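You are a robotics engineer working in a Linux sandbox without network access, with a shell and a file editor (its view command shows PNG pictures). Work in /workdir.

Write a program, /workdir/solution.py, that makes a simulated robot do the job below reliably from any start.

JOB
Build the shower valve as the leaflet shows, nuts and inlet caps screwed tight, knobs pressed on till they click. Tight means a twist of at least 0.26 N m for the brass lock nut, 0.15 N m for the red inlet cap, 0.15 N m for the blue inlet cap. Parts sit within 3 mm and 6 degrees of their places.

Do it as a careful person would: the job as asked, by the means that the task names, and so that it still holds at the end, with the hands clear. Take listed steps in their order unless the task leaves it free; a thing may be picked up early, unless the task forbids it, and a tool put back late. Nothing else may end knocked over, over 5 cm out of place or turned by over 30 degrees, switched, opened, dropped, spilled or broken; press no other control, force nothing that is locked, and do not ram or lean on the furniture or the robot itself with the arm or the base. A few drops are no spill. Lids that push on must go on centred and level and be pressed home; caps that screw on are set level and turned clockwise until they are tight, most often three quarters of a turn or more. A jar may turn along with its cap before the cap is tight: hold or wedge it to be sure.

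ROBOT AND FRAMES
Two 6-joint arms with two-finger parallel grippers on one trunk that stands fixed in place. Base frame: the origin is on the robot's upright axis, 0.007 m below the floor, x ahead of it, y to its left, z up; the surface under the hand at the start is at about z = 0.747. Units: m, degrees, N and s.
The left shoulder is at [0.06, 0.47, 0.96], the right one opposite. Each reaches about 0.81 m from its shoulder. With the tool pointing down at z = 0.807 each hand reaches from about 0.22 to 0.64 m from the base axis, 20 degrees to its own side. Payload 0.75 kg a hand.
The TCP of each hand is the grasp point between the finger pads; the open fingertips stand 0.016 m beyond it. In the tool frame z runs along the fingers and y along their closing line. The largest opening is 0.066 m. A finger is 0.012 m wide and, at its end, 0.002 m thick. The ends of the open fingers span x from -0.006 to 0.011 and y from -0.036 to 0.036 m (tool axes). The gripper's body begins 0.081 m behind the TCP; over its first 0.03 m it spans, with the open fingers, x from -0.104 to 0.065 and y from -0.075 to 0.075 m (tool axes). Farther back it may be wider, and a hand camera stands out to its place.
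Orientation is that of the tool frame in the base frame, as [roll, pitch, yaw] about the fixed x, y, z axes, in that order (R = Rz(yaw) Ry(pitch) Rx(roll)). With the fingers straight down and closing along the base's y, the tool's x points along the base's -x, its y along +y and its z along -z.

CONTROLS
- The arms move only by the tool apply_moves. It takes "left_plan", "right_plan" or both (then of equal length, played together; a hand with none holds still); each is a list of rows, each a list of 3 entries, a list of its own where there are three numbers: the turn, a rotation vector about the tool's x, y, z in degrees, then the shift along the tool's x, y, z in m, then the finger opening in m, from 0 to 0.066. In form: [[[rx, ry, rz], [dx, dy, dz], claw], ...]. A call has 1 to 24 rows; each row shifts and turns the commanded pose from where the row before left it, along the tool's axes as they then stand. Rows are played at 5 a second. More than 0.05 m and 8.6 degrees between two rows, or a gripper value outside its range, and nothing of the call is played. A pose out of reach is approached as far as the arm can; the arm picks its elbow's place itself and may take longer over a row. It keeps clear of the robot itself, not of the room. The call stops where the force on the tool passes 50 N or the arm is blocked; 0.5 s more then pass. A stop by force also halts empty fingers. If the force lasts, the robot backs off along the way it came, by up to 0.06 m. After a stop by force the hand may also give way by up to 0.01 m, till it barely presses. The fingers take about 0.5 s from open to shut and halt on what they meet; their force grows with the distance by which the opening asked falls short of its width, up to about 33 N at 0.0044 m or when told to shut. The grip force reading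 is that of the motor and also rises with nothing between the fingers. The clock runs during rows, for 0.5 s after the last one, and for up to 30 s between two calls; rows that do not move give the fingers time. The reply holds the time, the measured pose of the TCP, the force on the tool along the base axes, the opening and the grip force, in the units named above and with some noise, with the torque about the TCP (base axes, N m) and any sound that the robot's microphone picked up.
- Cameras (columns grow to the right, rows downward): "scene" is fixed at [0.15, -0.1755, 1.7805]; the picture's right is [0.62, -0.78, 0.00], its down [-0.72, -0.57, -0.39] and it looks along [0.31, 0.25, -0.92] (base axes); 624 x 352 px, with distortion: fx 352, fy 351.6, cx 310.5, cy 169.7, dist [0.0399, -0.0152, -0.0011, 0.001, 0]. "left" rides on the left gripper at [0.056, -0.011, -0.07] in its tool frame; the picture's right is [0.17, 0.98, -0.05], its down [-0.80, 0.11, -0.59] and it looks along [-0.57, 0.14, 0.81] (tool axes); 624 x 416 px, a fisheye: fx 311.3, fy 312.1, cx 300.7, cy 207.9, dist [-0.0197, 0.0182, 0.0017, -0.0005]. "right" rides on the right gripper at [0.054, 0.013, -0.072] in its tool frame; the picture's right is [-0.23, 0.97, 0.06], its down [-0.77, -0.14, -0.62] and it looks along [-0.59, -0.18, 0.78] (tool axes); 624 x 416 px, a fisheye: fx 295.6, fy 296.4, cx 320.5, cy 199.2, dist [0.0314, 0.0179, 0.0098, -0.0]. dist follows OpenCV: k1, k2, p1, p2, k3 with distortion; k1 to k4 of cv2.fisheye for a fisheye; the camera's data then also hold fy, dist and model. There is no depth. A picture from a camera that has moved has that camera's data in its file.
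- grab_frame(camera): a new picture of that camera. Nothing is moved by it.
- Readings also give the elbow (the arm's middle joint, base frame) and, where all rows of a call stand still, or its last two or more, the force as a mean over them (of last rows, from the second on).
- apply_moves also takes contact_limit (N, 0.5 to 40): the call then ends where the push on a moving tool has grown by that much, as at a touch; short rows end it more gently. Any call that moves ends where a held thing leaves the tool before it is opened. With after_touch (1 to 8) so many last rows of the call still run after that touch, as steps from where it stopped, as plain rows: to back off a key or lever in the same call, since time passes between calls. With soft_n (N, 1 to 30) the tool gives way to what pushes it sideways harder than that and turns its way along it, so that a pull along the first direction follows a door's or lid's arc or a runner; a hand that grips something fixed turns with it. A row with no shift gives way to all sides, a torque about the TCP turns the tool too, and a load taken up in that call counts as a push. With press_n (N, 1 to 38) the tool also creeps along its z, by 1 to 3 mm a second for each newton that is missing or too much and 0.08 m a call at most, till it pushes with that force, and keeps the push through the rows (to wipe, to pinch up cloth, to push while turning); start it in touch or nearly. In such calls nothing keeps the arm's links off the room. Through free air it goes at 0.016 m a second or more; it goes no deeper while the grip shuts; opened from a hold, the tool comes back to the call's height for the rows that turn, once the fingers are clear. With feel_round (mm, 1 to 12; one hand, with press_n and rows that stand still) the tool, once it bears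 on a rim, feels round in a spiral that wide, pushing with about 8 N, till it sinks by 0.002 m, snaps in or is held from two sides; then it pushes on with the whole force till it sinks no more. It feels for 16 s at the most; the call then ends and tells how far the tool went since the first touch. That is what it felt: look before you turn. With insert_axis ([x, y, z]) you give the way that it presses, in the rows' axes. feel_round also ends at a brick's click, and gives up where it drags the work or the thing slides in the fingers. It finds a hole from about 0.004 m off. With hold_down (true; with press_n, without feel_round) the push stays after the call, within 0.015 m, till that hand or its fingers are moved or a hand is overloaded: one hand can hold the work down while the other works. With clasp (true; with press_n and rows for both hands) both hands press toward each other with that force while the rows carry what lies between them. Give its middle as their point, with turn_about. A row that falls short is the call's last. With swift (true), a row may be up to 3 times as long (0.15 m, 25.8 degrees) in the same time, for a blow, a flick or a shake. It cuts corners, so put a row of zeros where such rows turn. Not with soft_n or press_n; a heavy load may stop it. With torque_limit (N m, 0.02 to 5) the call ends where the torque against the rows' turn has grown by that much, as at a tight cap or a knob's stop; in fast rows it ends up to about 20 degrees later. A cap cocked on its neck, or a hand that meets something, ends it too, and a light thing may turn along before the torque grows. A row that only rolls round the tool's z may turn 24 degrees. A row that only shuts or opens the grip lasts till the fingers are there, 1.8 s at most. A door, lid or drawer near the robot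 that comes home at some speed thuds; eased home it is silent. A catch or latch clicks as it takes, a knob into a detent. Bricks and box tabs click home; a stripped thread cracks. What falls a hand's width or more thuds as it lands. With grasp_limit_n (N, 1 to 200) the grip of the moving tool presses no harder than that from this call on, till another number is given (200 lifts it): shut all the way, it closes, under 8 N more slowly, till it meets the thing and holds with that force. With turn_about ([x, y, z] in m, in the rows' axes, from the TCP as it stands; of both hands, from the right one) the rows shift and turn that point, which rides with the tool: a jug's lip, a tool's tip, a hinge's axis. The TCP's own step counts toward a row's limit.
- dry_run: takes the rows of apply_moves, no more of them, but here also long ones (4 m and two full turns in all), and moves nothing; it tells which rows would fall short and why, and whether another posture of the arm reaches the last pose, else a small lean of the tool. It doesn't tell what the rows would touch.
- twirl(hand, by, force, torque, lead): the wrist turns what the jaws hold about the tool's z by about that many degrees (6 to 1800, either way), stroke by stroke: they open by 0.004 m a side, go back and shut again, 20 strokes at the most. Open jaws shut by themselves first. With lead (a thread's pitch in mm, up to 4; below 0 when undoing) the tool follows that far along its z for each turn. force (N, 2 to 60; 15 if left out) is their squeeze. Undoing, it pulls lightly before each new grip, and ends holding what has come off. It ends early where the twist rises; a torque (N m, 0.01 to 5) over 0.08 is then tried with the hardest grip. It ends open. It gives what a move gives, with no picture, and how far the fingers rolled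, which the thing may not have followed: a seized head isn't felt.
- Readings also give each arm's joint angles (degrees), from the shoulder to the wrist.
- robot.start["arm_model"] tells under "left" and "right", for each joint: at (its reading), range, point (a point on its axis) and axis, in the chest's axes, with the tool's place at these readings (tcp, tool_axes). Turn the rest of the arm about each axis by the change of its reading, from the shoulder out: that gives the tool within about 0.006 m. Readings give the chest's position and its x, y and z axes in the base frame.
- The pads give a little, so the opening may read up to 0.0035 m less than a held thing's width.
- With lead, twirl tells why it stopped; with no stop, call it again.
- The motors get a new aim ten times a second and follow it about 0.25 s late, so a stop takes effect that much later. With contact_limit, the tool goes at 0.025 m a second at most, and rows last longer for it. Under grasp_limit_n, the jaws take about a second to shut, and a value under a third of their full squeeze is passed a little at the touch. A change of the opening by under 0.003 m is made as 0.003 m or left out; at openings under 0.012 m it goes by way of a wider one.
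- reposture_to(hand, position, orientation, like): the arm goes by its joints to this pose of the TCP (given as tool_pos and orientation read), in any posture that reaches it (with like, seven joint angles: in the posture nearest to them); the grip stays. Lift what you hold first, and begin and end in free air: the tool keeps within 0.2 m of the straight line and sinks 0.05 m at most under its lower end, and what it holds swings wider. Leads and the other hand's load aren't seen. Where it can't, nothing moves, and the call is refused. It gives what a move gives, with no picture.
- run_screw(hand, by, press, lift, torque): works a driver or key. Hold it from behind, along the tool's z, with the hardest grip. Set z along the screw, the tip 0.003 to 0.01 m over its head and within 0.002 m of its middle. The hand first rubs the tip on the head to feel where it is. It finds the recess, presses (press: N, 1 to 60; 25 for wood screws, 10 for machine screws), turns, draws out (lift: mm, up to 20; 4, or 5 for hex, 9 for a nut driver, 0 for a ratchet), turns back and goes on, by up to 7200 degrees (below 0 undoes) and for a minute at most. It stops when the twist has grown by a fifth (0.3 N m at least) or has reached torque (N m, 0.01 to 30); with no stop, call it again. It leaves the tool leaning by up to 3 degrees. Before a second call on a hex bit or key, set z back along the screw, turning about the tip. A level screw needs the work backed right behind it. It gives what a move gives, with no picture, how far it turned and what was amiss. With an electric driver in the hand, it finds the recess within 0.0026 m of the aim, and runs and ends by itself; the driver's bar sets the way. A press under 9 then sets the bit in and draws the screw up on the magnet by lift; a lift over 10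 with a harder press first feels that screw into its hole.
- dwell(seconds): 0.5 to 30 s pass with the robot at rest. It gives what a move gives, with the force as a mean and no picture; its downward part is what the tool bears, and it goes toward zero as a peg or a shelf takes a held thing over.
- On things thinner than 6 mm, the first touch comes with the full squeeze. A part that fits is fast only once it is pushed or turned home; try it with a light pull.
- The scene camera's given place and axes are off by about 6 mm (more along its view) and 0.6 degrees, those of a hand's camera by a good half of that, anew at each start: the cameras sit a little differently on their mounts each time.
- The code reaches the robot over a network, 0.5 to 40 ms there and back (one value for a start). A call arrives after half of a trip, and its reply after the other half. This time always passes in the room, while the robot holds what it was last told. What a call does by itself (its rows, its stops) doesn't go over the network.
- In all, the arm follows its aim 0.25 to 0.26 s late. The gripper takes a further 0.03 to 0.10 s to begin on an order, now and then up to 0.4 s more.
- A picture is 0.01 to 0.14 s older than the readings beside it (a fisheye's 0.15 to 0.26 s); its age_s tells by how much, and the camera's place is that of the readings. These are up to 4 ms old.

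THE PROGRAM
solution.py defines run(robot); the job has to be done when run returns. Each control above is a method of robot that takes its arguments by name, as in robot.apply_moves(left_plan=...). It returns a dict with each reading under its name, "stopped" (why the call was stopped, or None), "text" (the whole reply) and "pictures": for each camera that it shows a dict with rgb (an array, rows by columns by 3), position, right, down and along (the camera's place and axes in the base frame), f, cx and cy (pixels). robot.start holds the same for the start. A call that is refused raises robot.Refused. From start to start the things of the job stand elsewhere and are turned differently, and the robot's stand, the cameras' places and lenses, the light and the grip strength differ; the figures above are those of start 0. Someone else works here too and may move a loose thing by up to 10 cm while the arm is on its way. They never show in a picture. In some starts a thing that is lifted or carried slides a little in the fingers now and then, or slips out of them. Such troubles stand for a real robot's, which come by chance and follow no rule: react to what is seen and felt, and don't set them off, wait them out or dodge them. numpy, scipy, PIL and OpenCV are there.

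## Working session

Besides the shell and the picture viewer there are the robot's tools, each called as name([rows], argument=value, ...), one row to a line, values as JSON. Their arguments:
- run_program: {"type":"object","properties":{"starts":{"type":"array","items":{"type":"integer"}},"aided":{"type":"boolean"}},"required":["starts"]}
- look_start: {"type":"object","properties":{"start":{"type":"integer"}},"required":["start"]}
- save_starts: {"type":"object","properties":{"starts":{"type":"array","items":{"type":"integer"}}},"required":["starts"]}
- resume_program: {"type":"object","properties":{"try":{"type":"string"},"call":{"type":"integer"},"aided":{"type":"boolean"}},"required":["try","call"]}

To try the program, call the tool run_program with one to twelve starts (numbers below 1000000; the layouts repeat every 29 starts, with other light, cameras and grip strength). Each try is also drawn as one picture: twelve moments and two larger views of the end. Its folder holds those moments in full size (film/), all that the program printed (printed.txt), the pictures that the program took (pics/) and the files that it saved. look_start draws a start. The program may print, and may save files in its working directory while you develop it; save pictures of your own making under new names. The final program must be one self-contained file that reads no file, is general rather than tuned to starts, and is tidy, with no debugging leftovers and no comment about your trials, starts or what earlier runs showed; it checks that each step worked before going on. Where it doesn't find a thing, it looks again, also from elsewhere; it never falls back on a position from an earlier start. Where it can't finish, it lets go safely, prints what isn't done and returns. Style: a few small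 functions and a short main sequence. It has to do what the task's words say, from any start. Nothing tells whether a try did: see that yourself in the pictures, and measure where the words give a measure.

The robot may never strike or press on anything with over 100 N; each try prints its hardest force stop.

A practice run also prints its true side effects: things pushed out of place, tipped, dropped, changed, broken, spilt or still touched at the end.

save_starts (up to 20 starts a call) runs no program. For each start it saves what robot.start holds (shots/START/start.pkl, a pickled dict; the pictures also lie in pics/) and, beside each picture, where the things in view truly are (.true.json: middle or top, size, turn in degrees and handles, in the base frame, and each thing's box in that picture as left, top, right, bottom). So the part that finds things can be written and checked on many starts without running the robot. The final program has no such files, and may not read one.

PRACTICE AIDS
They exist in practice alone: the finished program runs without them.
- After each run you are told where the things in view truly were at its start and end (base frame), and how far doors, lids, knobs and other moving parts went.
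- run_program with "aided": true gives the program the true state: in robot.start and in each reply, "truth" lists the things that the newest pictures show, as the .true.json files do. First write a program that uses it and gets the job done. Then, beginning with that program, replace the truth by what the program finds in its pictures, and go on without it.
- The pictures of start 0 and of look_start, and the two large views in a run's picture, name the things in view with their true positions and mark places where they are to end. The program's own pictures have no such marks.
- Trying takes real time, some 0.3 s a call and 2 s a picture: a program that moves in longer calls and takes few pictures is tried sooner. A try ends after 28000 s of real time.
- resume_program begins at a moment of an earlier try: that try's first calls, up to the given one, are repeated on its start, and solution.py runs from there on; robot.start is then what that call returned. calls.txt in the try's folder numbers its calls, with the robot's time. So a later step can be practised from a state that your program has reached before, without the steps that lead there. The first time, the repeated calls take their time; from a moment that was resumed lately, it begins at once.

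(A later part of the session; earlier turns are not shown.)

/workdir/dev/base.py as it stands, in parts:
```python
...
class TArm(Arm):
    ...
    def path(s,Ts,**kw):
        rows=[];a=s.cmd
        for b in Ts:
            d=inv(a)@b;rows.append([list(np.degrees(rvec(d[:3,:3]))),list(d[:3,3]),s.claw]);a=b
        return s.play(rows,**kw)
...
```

run_program(starts=[3,7,8,10,20,22], aided=true)

```text
start 3: the program ran to its end; ended at 1980 s after 1342 calls; force stops 0; side effects: none; picture: runs/031_start3/film.png
truly, at the start (base frame, m): shower valve body middle [0.437, 0.067, 0.777], turned -156.0 degrees; flow cartridge middle [0.704, 0.404, 0.786], turned -179.0 degrees; chrome sleeve middle [0.429, -0.177, 0.78], turned -23.0 degrees; trim ring middle [0.328, -0.088, 0.763], turned -78.0 degrees; thermostat cartridge middle [0.555, 0.328, 0.794], turned 167.0 degrees; chrome sleeve middle [0.644, -0.155, 0.771], turned -13.0 degrees; trim ring middle [0.353, -0.175, 0.763], turned 172.0 degrees; flow cartridge middle [0.574, 0.311, 0.786], turned 137.0 degrees; chrome sleeve middle [0.541, -0.248, 0.78], turned 130.0 degrees; trim ring middle [0.368, -0.255, 0.763], turned -51.0 degrees; temperature stop ring middle [0.3, 0.353, 0.754], turned -5.0 degrees; inlet strainer middle [0.375, 0.521, 0.769], turned -58.0 degrees; inlet strainer middle [0.381, 0.401, 0.777], turned 7.0 degrees; brass lock nut middle [0.479, 0.507, 0.765], turned -117.0 degrees; flow knob middle [0.394, -0.103, 0.771], turned -20.0 degrees; brass lock nut middle [0.351, 0.276, 0.762], turned 16.0 degrees
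truly, at the end (base frame, m): shower valve body middle [0.437, 0.073, 0.777], turned -156.0 degrees; flow cartridge middle [0.503, 0.083, 0.804], turned 146.0 degrees; chrome sleeve middle [0.429, -0.177, 0.78], turned -23.0 degrees; trim ring middle [0.328, -0.088, 0.763], turned -78.0 degrees; thermostat cartridge middle [0.444, 0.056, 0.804], turned 136.0 degrees; chrome sleeve middle [0.644, -0.155, 0.771], turned -13.0 degrees; trim ring middle [0.353, -0.175, 0.763], turned 172.0 degrees; flow cartridge middle [0.385, 0.029, 0.804], turned 97.0 degrees; chrome sleeve middle [0.541, -0.248, 0.78], turned 130.0 degrees; trim ring middle [0.368, -0.255, 0.763], turned -51.0 degrees; temperature stop ring middle [0.3, 0.353, 0.754], turned -5.0 degrees; brass lock nut middle [0.385, 0.029, 0.807], turned -177.0 degrees; flow knob middle [0.394, -0.103, 0.771], turned -20.0 degrees; brass lock nut middle [0.444, 0.056, 0.803], turned 32.0 degrees; temperature knob middle [0.538, -0.162, 0.775], turned 109.0 degrees; brass lock nut middle [0.503, 0.083, 0.803], turned 75.0 degrees
Trying again: the lock nut does not sit right.
CRASH error("OpenCV(4.12.0) /io/opencv/modules/imgproc/src/imgwarp.cpp:1703: error: (-215:Assertion failed) !_map1.empty() in function 'remap'\n")

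start 7: the program ran to its end; ended at 1133 s after 712 calls; force stops 0; side effects: none; picture: runs/031_start7/film.png
truly, at the start (base frame, m): shower valve body middle [0.543, -0.003, 0.77], turned 173.0 degrees; flow cartridge middle [0.597, 0.347, 0.788], turned 115.0 degrees; chrome sleeve middle [0.716, -0.337, 0.763], turned 167.0 degrees; trim ring middle [0.408, -0.124, 0.751], turned 153.0 degrees; thermostat cartridge middle [0.773, 0.411, 0.779], turned 97.0 degrees; chrome sleeve middle [0.497, -0.252, 0.772], turned 35.0 degrees; trim ring middle [0.393, -0.22, 0.753], turned 179.0 degrees; flow cartridge middle [0.757, 0.321, 0.779], turned 132.0 degrees; chrome sleeve middle [0.614, -0.415, 0.763], turned -160.0 degrees; trim ring middle [0.383, -0.323, 0.753], turned -169.0 degrees; temperature stop ring middle [0.506, 0.231, 0.754], turned -148.0 degrees; inlet strainer middle [0.409, 0.253, 0.77], turned 130.0 degrees; inlet strainer middle [0.405, 0.424, 0.77], turned 140.0 degrees; brass lock nut middle [0.449, 0.319, 0.756], turned 128.0 degrees; flow knob middle [0.508, -0.18, 0.762], turned -165.0 degrees; brass lock nut middle [0.549, 0.413, 0.756], turned 44.0 degrees
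truly, at the end (base frame, m): shower valve body middle [0.581, -0.066, 0.77], turned 168.0 degrees; flow cartridge middle [0.597, 0.347, 0.788], turned 115.0 degrees; chrome sleeve middle [0.716, -0.337, 0.763], turned 167.0 degrees; trim ring middle [0.407, -0.125, 0.751], turned 153.0 degrees; thermostat cartridge middle [0.773, 0.411, 0.779], turned 97.0 degrees; chrome sleeve middle [0.497, -0.253, 0.772], turned 35.0 degrees; trim ring middle [0.393, -0.221, 0.753], turned 179.0 degrees; flow cartridge middle [0.757, 0.321, 0.779], turned 132.0 degrees; chrome sleeve middle [0.614, -0.415, 0.763], turned -160.0 degrees; trim ring middle [0.383, -0.324, 0.753], turned -169.0 degrees; temperature stop ring middle [0.506, 0.231, 0.754], turned -148.0 degrees; inlet strainer middle [0.553, -0.021, 0.775], turned 107.0 degrees; brass lock nut middle [0.449, 0.319, 0.756], turned 128.0 degrees; flow knob middle [0.508, -0.181, 0.762], turned -164.0 degrees; brass lock nut middle [0.549, 0.413, 0.756], turned 44.0 degrees; temperature knob middle [0.614, -0.26, 0.766], turned 115.0 degrees
Stopped: the red cap does not get tight. Not done: red cap, blue cap, flow cartridge, thermostat cartridge, flow cartridge, lock nut, lock nut, lock nut, stop ring, sleeve, sleeve, sleeve, trim ring, trim ring, trim ring, flow knob, temperature knob, flow knob

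start 8: the program ran to its end; ended at 1297 s after 848 calls; force stops 0; side effects: none; picture: runs/031_start8/film.png
truly, at the start (base frame, m): shower valve body middle [0.416, 0.008, 0.779], turned 27.0 degrees; flow cartridge middle [0.604, 0.412, 0.789], turned 120.0 degrees; chrome sleeve middle [0.665, -0.249, 0.772], turned -52.0 degrees; trim ring middle [0.387, -0.16, 0.761], turned 163.0 degrees; thermostat cartridge middle [0.561, 0.424, 0.759], turned 97.0 degrees; chrome sleeve middle [0.533, -0.283, 0.781], turned -26.0 degrees; trim ring middle [0.367, -0.253, 0.761], turned 5.0 degrees; flow cartridge middle [0.501, 0.385, 0.798], turned -32.0 degrees; chrome sleeve middle [0.566, -0.366, 0.772], turned 55.0 degrees; trim ring middle [0.407, -0.385, 0.753], turned 109.0 degrees; temperature stop ring middle [0.341, 0.345, 0.763], turned -138.0 degrees; inlet strainer middle [0.27, 0.309, 0.779], turned -176.0 degrees; inlet strainer middle [0.4, 0.358, 0.779], turned 54.0 degrees; brass lock nut middle [0.414, 0.285, 0.765], turned -45.0 degrees; flow knob middle [0.443, -0.131, 0.771], turned 107.0 degrees; brass lock nut middle [0.306, 0.41, 0.765], turned -63.0 degrees
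truly, at the end (base frame, m): shower valve body middle [0.414, 0.005, 0.779], turned 26.0 degrees; flow cartridge middle [0.604, 0.412, 0.789], turned 120.0 degrees; chrome sleeve middle [0.665, -0.249, 0.772], turned -52.0 degrees; trim ring middle [0.387, -0.16, 0.761], turned 163.0 degrees; thermostat cartridge middle [0.561, 0.424, 0.759], turned 97.0 degrees; chrome sleeve middle [0.533, -0.283, 0.781], turned -26.0 degrees; trim ring middle [0.367, -0.253, 0.761], turned 5.0 degrees; flow cartridge middle [0.339, -0.008, 0.812], turned -53.0 degrees; chrome sleeve middle [0.566, -0.366, 0.772], turned 55.0 degrees; trim ring middle [0.407, -0.385, 0.753], turned 109.0 degrees; temperature stop ring middle [0.341, 0.345, 0.763], turned -138.0 degrees; brass lock nut middle [0.414, 0.285, 0.765], turned -45.0 degrees; flow knob middle [0.443, -0.131, 0.771], turned 107.0 degrees; brass lock nut middle [0.306, 0.41, 0.765], turned -63.0 degrees; temperature knob middle [0.455, -0.318, 0.775], turned -11.0 degrees; brass lock nut middle [0.315, 0.222, 0.765], turned 36.0 degrees
CRASH error("OpenCV(4.12.0) /io/opencv/modules/imgproc/src/imgwarp.cpp:1703: error: (-215:Assertion failed) !_map1.empty() in function 'remap'\n")

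start 10: the program ran to its end; ended at 3205 s after 2164 calls; force stops 0; side effects: none; picture: runs/031_start10/film.png
truly, at the start (base frame, m): shower valve body middle [0.426, -0.038, 0.779], turned -119.0 degrees; flow cartridge middle [0.653, 0.304, 0.797], turned 60.0 degrees; chrome sleeve middle [0.518, -0.237, 0.781], turned -62.0 degrees; trim ring middle [0.352, -0.204, 0.762], turned -149.0 degrees; thermostat cartridge middle [0.639, 0.196, 0.797], turned 102.0 degrees; chrome sleeve middle [0.527, -0.391, 0.781], turned -133.0 degrees; trim ring middle [0.352, -0.302, 0.762], turned 70.0 degrees; flow cartridge middle [0.754, 0.183, 0.788], turned -83.0 degrees; chrome sleeve middle [0.51, -0.518, 0.772], turned -74.0 degrees; trim ring middle [0.319, -0.413, 0.762], turned 49.0 degrees; temperature stop ring middle [0.488, 0.208, 0.763], turned 176.0 degrees; inlet strainer middle [0.466, 0.313, 0.779], turned -2.0 degrees; inlet strainer middle [0.503, 0.108, 0.77], turned -163.0 degrees; brass lock nut middle [0.575, 0.333, 0.766], turned -110.0 degrees; flow knob middle [0.444, -0.221, 0.771], turned -9.0 degrees; brass lock nut middle [0.561, 0.258, 0.766], turned -10.0 degrees
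truly, at the end (base frame, m): shower valve body middle [0.415, -0.032, 0.779], turned -121.0 degrees; flow cartridge middle [0.396, -0.102, 0.808], turned 17.0 degrees; chrome sleeve middle [0.469, 0.017, 0.808], turned -40.0 degrees; trim ring middle [0.433, -0.041, 0.812], turned -142.0 degrees; thermostat cartridge middle [0.432, -0.042, 0.808], turned 71.0 degrees; chrome sleeve middle [0.433, -0.041, 0.808], turned -75.0 degrees; trim ring middle [0.47, 0.017, 0.812], turned -29.0 degrees; flow cartridge middle [0.469, 0.018, 0.808], turned -50.0 degrees; chrome sleeve middle [0.396, -0.101, 0.808], turned -24.0 degrees; trim ring middle [0.396, -0.101, 0.812], turned 113.0 degrees; temperature stop ring middle [0.432, -0.042, 0.82], turned 142.0 degrees; brass lock nut middle [0.396, -0.102, 0.807], turned 8.0 degrees; flow knob middle [0.469, 0.018, 0.847], turned 8.0 degrees; brass lock nut middle [0.469, 0.018, 0.807], turned 104.0 degrees; temperature knob middle [0.432, -0.042, 0.851], turned -37.0 degrees; brass lock nut middle [0.432, -0.042, 0.807], turned 168.0 degrees
Trying again: the stop ring is no longer there.
Trying again: the sleeve does not sit right.

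start 20: the program ran to its end; ended at 3543 s after 2192 calls; force stops 0; side effects: none; picture: runs/031_start20/film.png
truly, at the start (base frame, m): shower valve body middle [0.448, 0.101, 0.762], turned -168.0 degrees; flow cartridge middle [0.64, 0.402, 0.771], turned -148.0 degrees; chrome sleeve middle [0.523, -0.16, 0.765], turned 133.0 degrees; trim ring middle [0.322, -0.108, 0.747], turned 70.0 degrees; thermostat cartridge middle [0.496, 0.426, 0.779], turned -45.0 degrees; chrome sleeve middle [0.613, -0.236, 0.756], turned -161.0 degrees; trim ring middle [0.332, -0.186, 0.747], turned 3.0 degrees; flow cartridge middle [0.572, 0.321, 0.779], turned -154.0 degrees; chrome sleeve middle [0.526, -0.365, 0.756], turned 142.0 degrees; trim ring middle [0.326, -0.294, 0.747], turned 172.0 degrees; temperature stop ring middle [0.387, 0.422, 0.747], turned -25.0 degrees; inlet strainer middle [0.331, 0.47, 0.762], turned 68.0 degrees; inlet strainer middle [0.33, 0.499, 0.753], turned 21.0 degrees; brass lock nut middle [0.442, 0.474, 0.75], turned 45.0 degrees; flow knob middle [0.438, -0.192, 0.755], turned 36.0 degrees; brass lock nut middle [0.426, 0.348, 0.75], turned -3.0 degrees
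truly, at the end (base frame, m): shower valve body middle [0.451, 0.106, 0.762], turned -170.0 degrees; flow cartridge middle [0.52, 0.099, 0.79], turned 177.0 degrees; chrome sleeve middle [0.455, 0.088, 0.79], turned 175.0 degrees; trim ring middle [0.521, 0.099, 0.793], turned 107.0 degrees; thermostat cartridge middle [0.455, 0.088, 0.79], turned -82.0 degrees; chrome sleeve middle [0.39, 0.077, 0.79], turned -125.0 degrees; trim ring middle [0.39, 0.077, 0.793], turned 67.0 degrees; chrome sleeve middle [0.521, 0.099, 0.79], turned -147.0 degrees; trim ring middle [0.456, 0.088, 0.793], turned 64.0 degrees; temperature stop ring middle [0.455, 0.088, 0.801], turned -80.0 degrees; brass lock nut middle [0.455, 0.088, 0.789], turned -7.0 degrees; flow knob middle [0.52, 0.099, 0.827], turned -48.0 degrees; brass lock nut middle [0.52, 0.099, 0.789], turned -57.0 degrees; temperature knob middle [0.455, 0.088, 0.831], turned 56.0 degrees; flow knob middle [0.39, 0.076, 0.827], turned 26.0 degrees; red inlet cap middle [0.479, 0.148, 0.779], turned -30.0 degrees
Trying again: the red cap does not go home.
Trying again: the red cap does not go home.
Trying again: the sleeve is no longer there.

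start 22: the program ran to its end; ended at 3205 s after 2111 calls; force stops 0; side effects: none; picture: runs/031_start22/film.png
truly, at the start (base frame, m): shower valve body middle [0.372, 0.139, 0.78], turned -81.0 degrees; flow cartridge middle [0.461, 0.507, 0.799], turned 165.0 degrees; chrome sleeve middle [0.61, 0.0, 0.773], turned 19.0 degrees; trim ring middle [0.408, -0.098, 0.763], turned -167.0 degrees; thermostat cartridge middle [0.522, 0.491, 0.79], turned -124.0 degrees; chrome sleeve middle [0.672, -0.079, 0.773], turned 118.0 degrees; trim ring middle [0.425, -0.172, 0.763], turned -105.0 degrees; flow cartridge middle [0.53, 0.404, 0.79], turned -162.0 degrees; chrome sleeve middle [0.659, -0.264, 0.773], turned 140.0 degrees; trim ring middle [0.456, -0.238, 0.763], turned -153.0 degrees; temperature stop ring middle [0.343, 0.333, 0.764], turned -27.0 degrees; inlet strainer middle [0.327, 0.523, 0.78], turned -175.0 degrees; inlet strainer middle [0.286, 0.401, 0.78], turned -16.0 degrees; brass lock nut middle [0.241, 0.526, 0.766], turned -88.0 degrees; flow knob middle [0.485, -0.041, 0.773], turned 99.0 degrees; brass lock nut middle [0.247, 0.353, 0.766], turned -30.0 degrees
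truly, at the end (base frame, m): shower valve body middle [0.368, 0.144, 0.78], turned -83.0 degrees; flow cartridge middle [0.38, 0.219, 0.811], turned 121.0 degrees; chrome sleeve middle [0.397, 0.074, 0.811], turned 12.0 degrees; trim ring middle [0.38, 0.219, 0.814], turned 176.0 degrees; thermostat cartridge middle [0.388, 0.146, 0.811], turned -169.0 degrees; chrome sleeve middle [0.388, 0.146, 0.811], turned 161.0 degrees; trim ring middle [0.398, 0.074, 0.814], turned -111.0 degrees; flow cartridge middle [0.397, 0.074, 0.811], turned 160.0 degrees; chrome sleeve middle [0.38, 0.219, 0.811], turned -154.0 degrees; trim ring middle [0.387, 0.146, 0.814], turned 161.0 degrees; temperature stop ring middle [0.388, 0.146, 0.823], turned -64.0 degrees; flow knob middle [0.397, 0.074, 0.852], turned 111.0 degrees; temperature knob middle [0.388, 0.146, 0.856], turned 104.0 degrees; brass lock nut middle [0.38, 0.219, 0.809], turned -1.0 degrees; flow knob middle [0.38, 0.219, 0.852], turned 77.0 degrees; red inlet cap middle [0.324, 0.177, 0.799], turned 127.0 degrees
Trying again: the lock nut is no longer there.
Trying again: the lock nut has slipped out of the fingers.
```

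```bash
cd /workdir; python dev/lg.py '031_*' -q | cut -c1-200 | wc; tail -qn1 runs/031_*/dev.txt
```

```text
    125    1005    7847
end #2164 t 3204 cpu 121 mem 206
end #2192 t 3543 cpu 181 mem 208
end #2111 t 3205 cpu 125 mem 204
end #1342 t 1979 cpu 77 mem 249
end #712 t 1132 cpu 57 mem 199
end #848 t 1296 cpu 61 mem 208
```

```bash
cd /workdir; python - <<'E'
import os,re
for run in ('029_start0','031_start20','031_start10'):
    d='runs/'+run;o=[];p=None
    for l in open(d+'/dev.txt'):
        m=re.match(r'(\d+t?) [a-z ]+#(\d+) t (\d+)',l)
        if m:
            r=os.path.getmtime(f'{d}/state{m.group(1)}.pks')
            if p: o.append('%s:%d/%d/%d'%(p[0],int(m.group(2))-p[1],int(m.group(3))-p[2],r-p[3]))
            p=(m.group(1),int(m.group(2)),int(m.group(3)),r)
    print(run,*o)
E
python dev/lg.py '031_*' -q | cut -c1-200
```

```text
029_start0 0:48/89/69 1:50/74/65 2:39/57/52 2t:91/171/159 3:42/59/56 3t:112/193/193 4:67/127/124 5:63/116/124 6:64/126/152 7:43/59/59 7t:92/172/204 8:44/60/71 8t:96/175/209 9:42/59/72 9t:118/200/283 10:55/76/78 11:47/75/109 12:47/64/86 13:45/65/92 14:43/64/124 15:43/79/209 16:45/80/260 17:43/70/201 18:40/63/146
031_start20 0:49/89/71 1:48/71/60 2:248/451/459 2t:159/240/265 3:45/63/51 3t:156/231/235 4:65/133/147 5:64/154/189 6:58/119/147 7:38/54/70 7t:211/297/372 8:47/69/67 8t:156/235/431 9:46/72/81 9t:161/239/388 10:47/72/79 11:117/220/235 12:52/82/114 13:51/77/103 14:45/71/156 15:47/81/187 16:43/61/165 17:36/62/139 18:37/50/85
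031_start10 0:46/90/74 1:50/73/66 2:38/54/54 2t:192/285/323 3:40/54/61 3t:185/282/339 4:55/108/102 5:52/116/135 6:49/76/91 7:39/50/59 7t:271/359/542 8:44/56/59 8t:190/286/426 9:39/65/85 9t:204/297/474 10:85/138/151 11:102/141/169 12:51/79/93 13:52/74/92 14:45/62/110 15:40/50/90 16:43/59/139 17:37/47/100 18:38/49/90
== 031_start10
  spot 11 [('flow c', 0.54)]
4 flow cartridge #672
  leg left cost 4.4 lean 56 yaws -10 50 dist 0.76 0.62  cpu 4.1
      body -7.1,7.2,0.6,-7.8 0.54 
      body 4.3,-5.5,1.0,4.2 0.46 
7t lock nut #867
  n142 st12 l19 free -0.04..0.52 body [-10, 8, -3] f0 0.56 0.68 0.63 0.52 0.45 0.46 0.51
9 lock nut #1372
   lower #1397 0:1.2,-0.2,33.3/0 5:-2.3,4.1,16.7/-1 ..10.. 0:0.1,0.0,2.6/7 5:0.7,-1.0,2.6/13 10:0.8,-0.9,2.6/18 0:0.3,-0.8,2.7/0
10 stop ring #1615
  appr #1629 0.0,0.0,0.0 t 2.0 s 0.01 w 66.0
!! Trying again: the stop ring is no longer there.
  exam #1640 -19.6,-21.6,-2.2 t 4.7 s 0.25 at 477.5,186.3 low 6.2
  spot #1649 1 [('stop r', 0.75), ('stop r', 0.53)]
11 sleeve #1700
  appr #1708 -1.3,-0.4,6.9 t 0.5 s 0.76 w 66.0
  look #1743 3.3,5.2,-4.9 t 1.1 s 0.74 w 66.0
!! Trying again: the sleeve does not sit right.
16 trim ring #1990
   lower #2014 0:0.9,1.0,22.3/2 0:0.9,0.9,16.8/1 ..16.. 15:1.1,0.8,-2.3/26 20:1.1,0.8,-2.2/23 25:1.1,0.7,-2.2/26 0:0.8,1.0,-2.6/5
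19 flow knob #2108
   lower #2135 0:1.6,0.3,15.9/2 5:-1.2,-1.4,5.4/-1 ..11.. 10:0.5,0.5,2.7/20 15:0.5,0.5,2.7/21 20:0.5,0.4,2.8/22 0:0.1,0.5,2.6/4
end #2164 t 3204 cpu 121 mem 206
== 031_start20
  spot 11 [('strain', 0.56), ('strain', 0.56)]
0 strainer #122
   lower #152 0:0.1,0.1,27.3/1 0:0.9,-0.2,23.3/1 ..16.. 0:2.0,-0.1,-2.6/3 5:2.2,0.0,-2.7/15 10:2.2,0.0,-2.6/18 0:2.3,-0.1,-2.9/2
2 red cap #219
  exam #229 2.4,1.4,-2.1 t 87.8 s 0.83 at 607.1,479.3 low 0.7
  leg left cost 0.4 lean 88 yaws 20 120 dist 0.55 0.44 STOP 410.0,210.0,753.3 cpu 20.5
  lower #245 0:1.1,-0.3,15.6/1 0:0.8,-0.3,10.8/2 0:0.9,0.2,6.0/1 0:1.2,-0.0,3.6/6 0:1.4,-0.2,3.6/11 0:1.4,-0.4,3.4/5 
  exam #264 -1.0,0.1,-0.7 t 89.6 s 0.81 at 410.4,209.7 low -0.5
  lower #286 0:0.3,-0.5,14.6/1 0:0.5,-0.6,8.9/2 0:0.4,-0.9,6.4/4 0:1.5,-0.8,6.7/10 5:2.9,-2.6,6.2/4 10:2.6,-1.6,6.4/6 0:2.6,-1.6,6.2/0 
  lower #301 0:-0.2,-1.0,15.5/2 0:0.6,-1.2,11.0/1 0:0.6,-1.1,7.0/2 0:1.6,-0.8,6.7/9 5:1.6,-1.1,6.2/4 10:3.4,-1.9,6.3/7 0:3.4,-2.2,6.2/0 
   lower #316 0:-1.9,-0.8,17.1/2 0:-1.0,-0.6,13.6/1 ..10.. 0:0.8,-1.0,5.9/9 5:0.6,-1.1,5.7/7 10:1.7,-1.9,5.8/6 0:1.7,-1.9,5.7/0
  lower #332 0:0.3,1.3,14.8/1 0:0.3,1.2,10.6/2 0:1.2,0.9,8.0/1 0:0.6,0.5,6.2/6 0:1.0,0.3,6.2/12 0:0.9,0.1,6.3/3 
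!! Trying again: the red cap does not go home.
  exam #351 -7.4,0.2,-0.4 t 89.2 s 0.82 at 404.3,209.5 low -1.7
  lower #372 0:0.3,0.4,16.8/3 0:1.2,-0.3,16.7/7 5:0.9,-1.5,16.5/5 10:0.1,-0.8,16.2/7 0:0.0,-1.1,16.4/3 
  lower #385 0:-0.2,-0.7,17.4/3 0:0.9,-1.3,17.5/7 5:-0.1,-1.3,17.1/6 10:-1.2,-1.0,17.0/9 0:-1.5,-0.9,17.0/2 
  lower #398 0:-0.8,-1.6,17.1/4 0:0.4,-2.5,17.4/7 5:-0.4,-2.3,17.0/6 10:-1.8,-1.3,16.9/7 0:-1.8,-1.8,17.0/1 
  lower #412 0:-0.0,-0.9,14.0/1 0:-0.3,-0.7,8.6/1 0:-0.2,-0.7,5.9/6 0:0.0,-0.8,5.9/10 0:0.1,-1.0,5.7/4 
!! Trying again: the red cap does not go home.
  exam #431 1.6,-0.9,0.7 t 89.9 s 0.81 at 405.1,208.4 low -1.1
5 thermostat cartridge #892
   lower #917 0:1.2,-0.0,37.9/1 0:1.0,-0.2,36.0/10 ..22.. 25:-2.3,2.2,1.7/13 20:-2.3,2.1,1.7/12 25:-2.1,2.0,1.7/14 0:-4.2,3.2,1.8/-8
11 sleeve #1720
  leg right cost 0.0 lean 0 yaws 0 0 dist 0.49 0.53 STOP 350.0,-30.0,762.1 cpu 10.9
  appr #1734 0.0,0.0,0.0 t 0.6 s 0.00 w 65.9
!! Trying again: the sleeve is no longer there.
  exam #1745 21.3,18.0,-0.5 t 83.9 s 0.08 at 557.6,-346.9 low -3.1
  spot #1754 1 [('sleeve', 0.74)]
  leg right cost 0.0 lean 0 yaws 0 0 dist 0.41 0.53 STOP 350.0,-30.0,762.1 cpu 12.0
17 flow knob #2075
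  lower #2099 0:-0.0,1.7,14.8/2 5:-3.1,-1.7,2.8/-1 0:-0.4,1.9,2.8/4 5:-0.3,1.6,2.6/8    !#2105  snap
19 flow knob #2148
end #2192 t 3543 cpu 181 mem 208
== 031_start22
4 flow cartridge #637
   lower #669 0:0.4,0.1,41.3/3 0:0.1,-0.3,37.9/4 ..26.. 20:0.6,0.3,0.4/24 25:0.6,0.8,-3.5/25 25:0.5,0.4,-7.5/23 0:-0.2,0.4,-7.8/-2
5 thermostat cartridge #698
   lower #722 0:-0.0,-0.0,41.8/1 0:0.3,-0.5,40.8/3 ..22.. 15:0.4,0.2,1.2/19 15:0.5,0.1,0.2/18 20:0.8,-0.0,-4.8/19 0:0.3,-0.5,-5.4/2
6 flow cartridge #749
   lower #778 0:0.0,0.6,39.4/1 0:0.1,0.2,36.5/4 ..23.. 25:0.8,0.2,-1.7/24 25:0.9,0.2,-3.7/24 25:0.8,0.3,-4.9/24 0:0.6,-0.3,-5.7/3
8t lock nut #1096
  n135 st5 l0 free -0.03..0.45 body [-4, 3, -1] f0 0.32 0.32 0.43 0.42 0.22 0.25 0.42
9 lock nut #1314
  appr #1328 6.5,0.7,-4.0 t 1.5 s 0.13 w 65.5
!! Trying again: the lock nut is no longer there.
   !#1345 stopped in row 11 (left hand): the held thing left the tool; the commanded pose is now the measured one thud
!! Trying again: the lock nut has slipped out of the fingers.
  exam #1358 -17.9,22.0,-145.5 t 171.6 s 0.08 at 399.9,401.8 low 4.5
  spot #1367 1 [('lock n', 0.78)]
11 sleeve #1656
  leg right cost 3.6 lean 56 yaws -40 20 dist 0.63 0.73 STOP 515.0,105.0,778.4 cpu 5.1
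  lower #1683 0:-0.2,0.9,15.9/1 0:-0.2,0.1,9.8/1 0:-0.8,0.8,4.3/2 0:0.6,2.3,4.4/4 0:0.1,3.1,5.7/0 
12 sleeve #1739
  appr #1746 -5.0,-3.2,0.3 t 1.0 s 0.73 w 56.9
13 sleeve #1784
  exam #1793 -0.2,-0.6,0.5 t 0.8 s 0.64 at 619.5,-10.2 low 0.0
14 trim ring #1836
   lower #1858 0:0.5,-0.5,25.7/1 0:0.1,0.1,21.5/1 ..15.. 10:0.9,-0.9,-1.1/16 15:0.9,-0.6,-1.6/17 20:-0.4,0.6,-7.1/16 0:-0.5,0.5,-7.7/0
15 trim ring #1876
   lower #1902 0:0.8,2.2,30.3/-1 5:-2.6,-2.2,14.2/-1 ..16.. 15:-1.1,0.7,-2.8/17 20:-0.9,0.4,-3.6/22 25:-1.7,-1.1,-5.9/26 0:-2.6,-0.3,-5.4/-1
16 trim ring #1923
   lower #1948 0:1.4,1.3,30.1/1 5:-1.6,-2.8,16.7/-1 ..14.. 5:0.5,1.4,-1.0/10 10:0.4,1.4,-1.4/16 15:-1.1,-1.0,-6.5/18 0:-0.3,-0.6,-6.3/0
17 flow knob #1966
  insp #1982 -0.3,-0.2,0.5 t 2.4 s 0.50 w 44.6
      body 0.0,0.0,0.0,0.0 0.27 FAILED
19 flow knob #2060
end #2111 t 3205 cpu 125 mem 204
== 031_start3
  spot 10 []
6 flow cartridge #736
  spot #757 1 [('flow c', 0.64)]
9 lock nut #1268
  lower #1304 0:-2.8,3.4,27.8/0 0:-0.9,0.7,27.1/1 5:-2.3,4.4,18.6/1 0:-0.6,1.4,17.6/11 5:-1.2,2.3,18.0/4 10:-1.9,2.7,17.9/9 0:-2.7,4.0,18.2/2 
  look #1338 -1.7,2.0,4.4 t 4.7 s 0.84 w 66.1
!! Trying again: the lock nut does not sit right.
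CRASH error("OpenCV(4.12.0) /io/opencv/modules/imgproc/src/imgwarp.cpp:1703: error: (-215:Assertion failed) !_map1.empty() in function 'remap'\n") [('h_build.py', 156), ('h_build.py', 132), ('f_bench.
end #1342 t 1979 cpu 77 mem 249
== 031_start7
0 strainer #121
   lower #150 0:-0.8,-0.6,30.0/0 0:-0.4,0.1,25.1/1 ..13.. 0:1.1,-1.1,0.5/5 5:1.9,-1.7,0.1/13 10:0.9,-1.3,-0.0/16 0:2.5,-2.2,4.8/0
1 strainer #187
   lower #221 0:0.3,-0.9,31.4/1 0:0.6,-1.0,28.8/2 ..12.. 0:-1.3,0.2,-0.3/6 5:0.7,-1.8,-0.6/13 10:0.7,-1.5,-0.8/18 0:1.9,-3.5,6.9/1
2 red cap #258
   lower #283 0:3.5,-1.6,24.1/-1 5:-2.3,2.7,8.3/-1 ..11.. 5:1.7,-2.1,-0.2/3 5:1.9,-2.2,-0.3/3 10:0.8,-1.4,-0.5/6 0:3.6,-3.8,9.2/0
      unsettled #302 2.8,-2.4,7.6 Fz -0.5
2t red cap #317
  n72 st6 l44 free -0.03..0.20 body [5, -7, 5] f3 0.20 0.18 0.14 0.04 0.02 0.07 0.06!#471 stopped in row 7 (left hand): the held thing left the tool; the commanded pose is now the measured one 
359:-0.02 349:0.01 340:0.06 329:0.02 319:0.04 309:0.08 |w0.0 f0 l44| [bFAIL] 40:0.04 30:0.09 20:0.06 10:0.03 0:-0.02 349:0.08 339:0.02 329:0.09 319:0.09 309:0.08 |w0.0 f0 l44| [bFAIL] 40:0.11 30:0.10 
!! Stopped: the red cap does not get tight. Not done: red cap, blue cap, flow cartridge, thermostat cartridge, flow cartridge, lock nut, lock nut, lock nut, stop ring, sleeve, sleeve, sleeve, trim rin
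end #712 t 1132 cpu 57 mem 199
== 031_start8
  spot 11 [('thermo', 0.52)]
4 flow cartridge #762
  insp #777 3.9,-2.1,-6.5 t 2.5 s 0.52 w 8.5
  insp #785 0.4,0.8,-12.4 t 2.0 s 0.74 w 8.4
   lower #788 0:1.4,-1.0,43.3/1 0:1.7,-2.3,43.2/9 ..12.. 15:0.0,2.0,32.9/12 20:-0.4,2.2,32.4/15 25:-1.6,3.0,32.0/20 0:-1.7,3.2,32.1/3
  insp #808 2.4,-2.7,8.4 t 7.8 s 0.67 w 8.4
5 thermostat cartridge #838
CRASH error("OpenCV(4.12.0) /io/opencv/modules/imgproc/src/imgwarp.cpp:1703: error: (-215:Assertion failed) !_map1.empty() in function 'remap'\n") [('h_build.py', 156), ('h_build.py', 132), ('f_bench.
end #848 t 1296 cpu 61 mem 208
```

```bash
cd /workdir && wc -l src/*.py dev/*.py && cat src/a_geometry.py src/b_arm.py
```

```text
    75 src/a_geometry.py
   207 src/b_arm.py
   171 src/c_view.py
   184 src/d_body.py
   216 src/e_parts.py
   208 src/f_bench.py
   200 src/g_handling.py
   168 src/h_build.py
    10 src/z_main.py
   140 dev/base.py
     4 dev/ed.py
    76 dev/edge.py
   105 dev/exp.py
     5 dev/full.py
    39 dev/lg.py
    75 dev/lib.py
    17 dev/ov.py
    62 dev/sfm.py
    32 dev/smoke.py
    22 dev/t1.py
    21 dev/t10.py
    11 dev/t11.py
    10 dev/t12.py
     7 dev/t13.py
    21 dev/t14.py
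    19 dev/t15.py
    14 dev/t16.py
     5 dev/t17.py
    16 dev/t18.py
    28 dev/t19.py
    18 dev/t2.py
    29 dev/t20.py
     7 dev/t21.py
    39 dev/t22.py
    18 dev/t23.py
    26 dev/t24.py
    33 dev/t3.py
     8 dev/t4.py
    20 dev/t5.py
    26 dev/t6.py
     3 dev/t7.py
    15 dev/t8.py
    11 dev/t9.py
    28 dev/tools.py
    99 dev/wrap.py
  2548 total
"""Builds the shower valve of the leaflet with two soft arms and their hand cameras."""
import itertools
from dataclasses import dataclass, replace
from functools import cache, cached_property

import cv2
import numpy as np
from scipy.optimize import least_squares
from scipy.spatial.transform import Rotation

MM, DEG = 0.001, np.pi / 180
X, Y, UP = np.eye(3)


class Trouble(Exception):
    """A step did not work."""


# ---------------------------------------------------------------- geometry

def turn(vector):
    return cv2.Rodrigues(np.asarray(vector, float))[0]


def turn_of(rotation):
    return Rotation.from_matrix(rotation[:3, :3]).as_rotvec()


def frame(rotation=np.eye(3), at=(0, 0, 0)):
    pose = np.eye(4)
    pose[:3, :3], pose[:3, 3] = rotation, at
    return pose


def inverse(pose):
    return frame(pose[:3, :3].T, -pose[:3, :3].T @ pose[:3, 3])


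def carry(pose, points):
    return np.asarray(points) @ pose[:3, :3].T + pose[:3, 3]


def nudged(pose, shift, spin=(0, 0, 0)):
    """The pose shifted, and turned about its own origin, both in the outer axes."""
    return frame(turn(spin) @ pose[:3, :3], pose[:3, 3] + shift)


def gap(pose, other):
    """The shift and turn that lead from the other pose to this one."""
    return np.r_[pose[:3, 3] - other[:3, 3], turn_of(pose[:3, :3] @ other[:3, :3].T)]


def length(vectors):
    return np.sqrt(np.einsum('...i,...i', vectors, vectors))


def unit(vectors):
    return vectors / (length(vectors)[..., None] + 1e-12)


def swing(a, b):
    """The shortest turn from direction a to direction b."""
    axis = np.cross(a, b)
    return unit(axis) * np.arctan2(length(axis), a @ b)


def tilt(pose):
    return np.arccos(np.clip(pose[2, 2], -1, 1))


def pointing(at, yaw, lean=0.0):
    """A tool pose with the fingers down, then swung by lean toward the direction yaw."""
    return frame(turn(UP * yaw) @ turn(Y * (np.pi - lean)), at)


# ---------------------------------------------------------------- arms

SHOULDER = {'left': np.array([0.06, 0.47, 0.96]), 'right': np.array([0.06, -0.47, 0.96])}
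UPPER_ARM, FOREARM, WRIST_TO_TCP = np.array([0.06, 0, 0.3]), 0.3, 0.1997
JOINT_RANGE = np.array([[-120, -100, 30, -150, 8, -165], [120, 69.5, 172, 150, 120, 165]]) * DEG
STIFFNESS = np.array([100, 265, 227, 60, 60, 10.4])
OPEN, FINGERTIP = 0.066, 0.016
# Cross sections of a finger in the tool frame (mm): x from and to, y from and to beyond its pad, z.
FINGER = np.array([(-1.4, 8.4, 0, 2.5, 16), (-10.5, 13.7, 2.6, 13.5, -10), (-19.5, 19, 5.2, 24.5, -35),
                   (-24, 29, 6, 26, -50), (-30, 29, 6, 26, -65), (-30, 24, 6, 30, -81)])


def forward(side, joints):
    """The tool pose at these joint angles."""
    upper = turn(UP * joints[0]) @ turn(Y * joints[1])
    fore = upper @ turn(Y * joints[2])
    tool = fore @ turn(UP * joints[3]) @ turn(Y * joints[4]) @ turn(UP * joints[5])
    return frame(tool, SHOULDER[side] + upper @ UPPER_ARM + FOREARM * fore[:, 2] + WRIST_TO_TCP * tool[:, 2])


def joints_for(side, pose):
    """The joint angles for a tool pose; the arm is stretched where the pose is too far."""
    wrist = pose[:3, 3] - WRIST_TO_TCP * pose[:3, 2] - SHOULDER[side]
    upper, crank = length(UPPER_ARM), np.arctan2(UPPER_ARM[0], UPPER_ARM[2])
    bend = np.arccos(np.clip((wrist @ wrist - upper ** 2 - FOREARM ** 2) / (2 * upper * FOREARM), -1, 1))
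    waist = np.arctan2(wrist[1], wrist[0])
    lift = (np.arctan2(length(wrist[:2]), wrist[2]) - crank
            - np.arctan2(FOREARM * np.sin(bend), upper + FOREARM * np.cos(bend)))
    rest = (turn(UP * waist) @ turn(Y * (lift + bend + crank))).T @ pose[:3, :3]
    return np.array([waist, lift, bend + crank, np.arctan2(rest[1, 2], rest[0, 2]),
                     np.arccos(np.clip(rest[2, 2], -1, 1)), np.arctan2(rest[2, 1], -rest[2, 0])])


def aim_for(side, joints, senses, push):
    """The aim that brings the joints there against sag and against friction in these senses, pressing down so."""
    pose = forward(side, joints)
    stretch = length((carry(pose, -0.15 * UP) - SHOULDER[side])[:2]) - 0.5
    lead = senses * [0.08, 1.15 + 1.7 * stretch, 0.27, 0.08, 0.12, 0.1] - [0, 1.47 + 3.2 * stretch, 0, 0, 0, 0]
    if push:
        levers = [(forward(side, joints + 0.001 * axis) - pose)[2, 3] / 0.001 for axis in np.eye(6)]
        return joints + lead * DEG - push * np.array(levers) / STIFFNESS
    return joints + lead * DEG


def path_between(side, start, end, step, twist):
    """Tool poses from one posture to another, with all joints turning evenly."""
    distance = length(gap(forward(side, end), forward(side, start))[:3])
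    count = int(max(distance / step, abs(end - start).max() / twist)) + 1
    return [forward(side, joints) for joints in np.linspace(start, end, count + 1)]


def line(start, end):
    """Poses along the straight way from one pose to another."""
    shift, spin = np.split(gap(end, start), 2)
    return [nudged(start, k * shift, k * spin) for k in np.linspace(0, 1, int(length(shift) / 0.02) + 2)[1:]]


@cache
def hull(opening):
    """Points on the fingers and on the front of the gripper's body, in the tool frame."""
    points = list(itertools.product(np.linspace(-45, 35, 9), np.linspace(-75, 75, 16), [-81]))
    points += itertools.product(np.linspace(-104, 65, 18), np.linspace(-30, 30, 7), [-76, -110])
    for z in np.r_[16:-20:-3, -20:-82:-6]:
        x0, x1, y0, y1 = (np.interp(-z, -FINGER[:, 4], column) for column in FINGER.T[:4])
        across = np.linspace(y0, y1, 3) + opening / 2 / MM
        points += itertools.product(np.linspace(x0, x1, 5), np.r_[across, -across], [z])
    return np.array(points) * MM


def rows_along(poses, claw):
    """Rows for apply_moves that lead from each pose to the next."""
    rows = []
    for start, end in zip(poses, poses[1:]):
        shift, spin = np.split(gap(end, start), 2)
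        count = int(max(length(shift) / 0.049, length(spin) / (8.5 * DEG))) + 1
        for k in range(count):
            axes = turn(spin * k / count) @ start[:3, :3]
            rows.append([list(spin @ axes / count / DEG), list(shift @ axes / count), claw])
    return rows


class Hand:
    """One arm. Its poses are true ones: the readings corrected by the calibrated joint offsets."""

    def __init__(self, robot, side):
        self.robot, self.side, self.reply = robot, side, robot.start
        self.offsets = np.zeros(6)
        self.given_mount = inverse(self.read_pose) @ camera_pose(robot.start['pictures'][side])
        self.mount = self.given_mount
        self.senses = np.zeros(6)
        self.aim = aim_for(side, self.joints, self.senses, 0)
        self.claw, self.sounds = OPEN, ''

    def reading(self, name):
        return np.array(self.reply[f'{self.side}_{name}'])

    @property
    def read_pose(self):
        rotation = Rotation.from_euler('xyz', self.reading('orientation'), degrees=True)
        return frame(rotation.as_matrix(), self.reading('tool_pos'))

    @property
    def joints(self):
        return joints_for(self.side, self.read_pose)

    @property
    def pose(self):
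        return forward(self.side, self.joints + self.offsets)

    def camera_at(self, joints):
        return forward(self.side, joints + self.offsets) @ self.mount

    def bearing(self, point):
        """The direction from the shoulder to a point."""
        return np.arctan2(*(point[:2] - SHOULDER[self.side][:2])[::-1])

    def margins(self, pose):
        """How many degrees each joint stays from the ends of its range at a pose."""
        joints = joints_for(self.side, pose) - self.offsets
        return np.minimum(joints - JOINT_RANGE[0], JOINT_RANGE[1] - joints) / DEG

    def reaches(self, pose):
        return (self.margins(pose) > [0, 3, 2, 0, 7, 0]).all()

    def eased(self, pose):
        """The pose, leant outward about the TCP as far as the arm needs to reach it."""
        across = turn(UP * self.bearing(pose[:3, 3]))[:, 1]
        for _ in range(45):
            bend, wrist = self.margins(pose)[[2, 4]]
            if bend > -2 or wrist < 0:
                break
            pose = nudged(pose, 0, -across * DEG)
        return pose

    def call(self, control, **arguments):
        self.reply = getattr(self.robot, control)(**arguments)
        self.sounds += str(self.reply.get('heard', ''))
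        return self.reply

    def rest(self, count):
        return [[[0, 0, 0], [0, 0, 0], self.claw]] * count

    def play(self, rows, **options):
        for first in range(0, len(rows), 24):
            if self.call('apply_moves', **{self.side + '_plan': rows[first:first + 24]}, **options)['stopped']:
                self.senses = np.zeros(6)
                self.aim = aim_for(self.side, self.joints, self.senses, 0)
                break
        return self.reply

    def move(self, *poses, push=None, step=0.04, pause=1, **options):
        """Moves through the poses: in touch with a push (N), else freely, learning from where the hand lands."""
        way, aims, runs = [self.joints], [self.aim], np.zeros(6)
        for pose in poses:
            way.append(joints_for(self.side, pose) - self.offsets)
            leg = way[-1] - way[-2]
            runs = np.where(runs * leg < 0, 0, runs) + leg
            self.senses = np.clip(self.senses + leg / (0.12 * DEG), -1, 1)
            aims.append(aim_for(self.side, way[-1], self.senses, push))
        legs = [path_between(self.side, *leg, step, 8.4 * DEG) for leg in itertools.pairwise(aims)]
        self.aim = aims[-1]
        self.play([row for leg in legs for row in rows_along(leg, self.claw)] + self.rest(pause), **options)
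        if push is None and not self.reply['stopped'] and self.reading('wrist_force')[2] < 7:
            miss = self.joints - way[-1]
            trust = np.interp(np.minimum(abs(runs), (runs + miss) * np.sign(runs)) / DEG, [0.1, 0.4, 2], [0, 0.4, 0.8])
            trust[[2, 4]] = np.minimum(trust[[2, 4]], trust[1])
            self.aim = self.aim + trust * miss
        return self.reply

    def glide(self, pose, **options):
        return self.move(*map(self.eased, line(self.pose, pose)), **options)

    def travel(self, pose, height):
        """Goes up to the height, over to the pose and down to it."""
        def raised(low):
            return nudged(low, UP * max(0, height - low[2, 3]))

        rise, fall = line(self.pose, raised(self.pose)), line(raised(pose), pose)
        ends = (joints_for(self.side, self.eased(raised(end))) for end in (self.pose, pose))
        over = [raised(between) for between in path_between(self.side, *ends, 0.07, 15 * DEG)[1:]]
        return self.move(*map(self.eased, rise + over + fall))

    def settle(self, pose, within=1 * MM, tries=4):
        """Repeats small moves until the TCP rests at the pose; tells whether it does."""
        for _ in range(tries):
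            self.glide(pose, step=0.008)
            miss = gap(pose, self.pose)
            if length(miss[:2]) < within and abs(miss[2]) < 1.3 * within:
                return True
        return False

    def relax(self):
        """Stops pressing on whatever the hand touches."""
        self.senses = np.zeros(6)
        self.move(self.pose, push=0, step=6 * MM)

    def grip(self, opening):
        self.claw = opening
        self.play(self.rest(2))

    def look(self):
        self.call('dwell', seconds=0.5)
        picture = self.robot.grab_frame(camera=self.side)['pictures'][self.side]
        joints = joints_for(self.side, camera_pose(picture) @ inverse(self.given_mount))
        return HandView(picture, self, joints, float(self.reading('width')))
```

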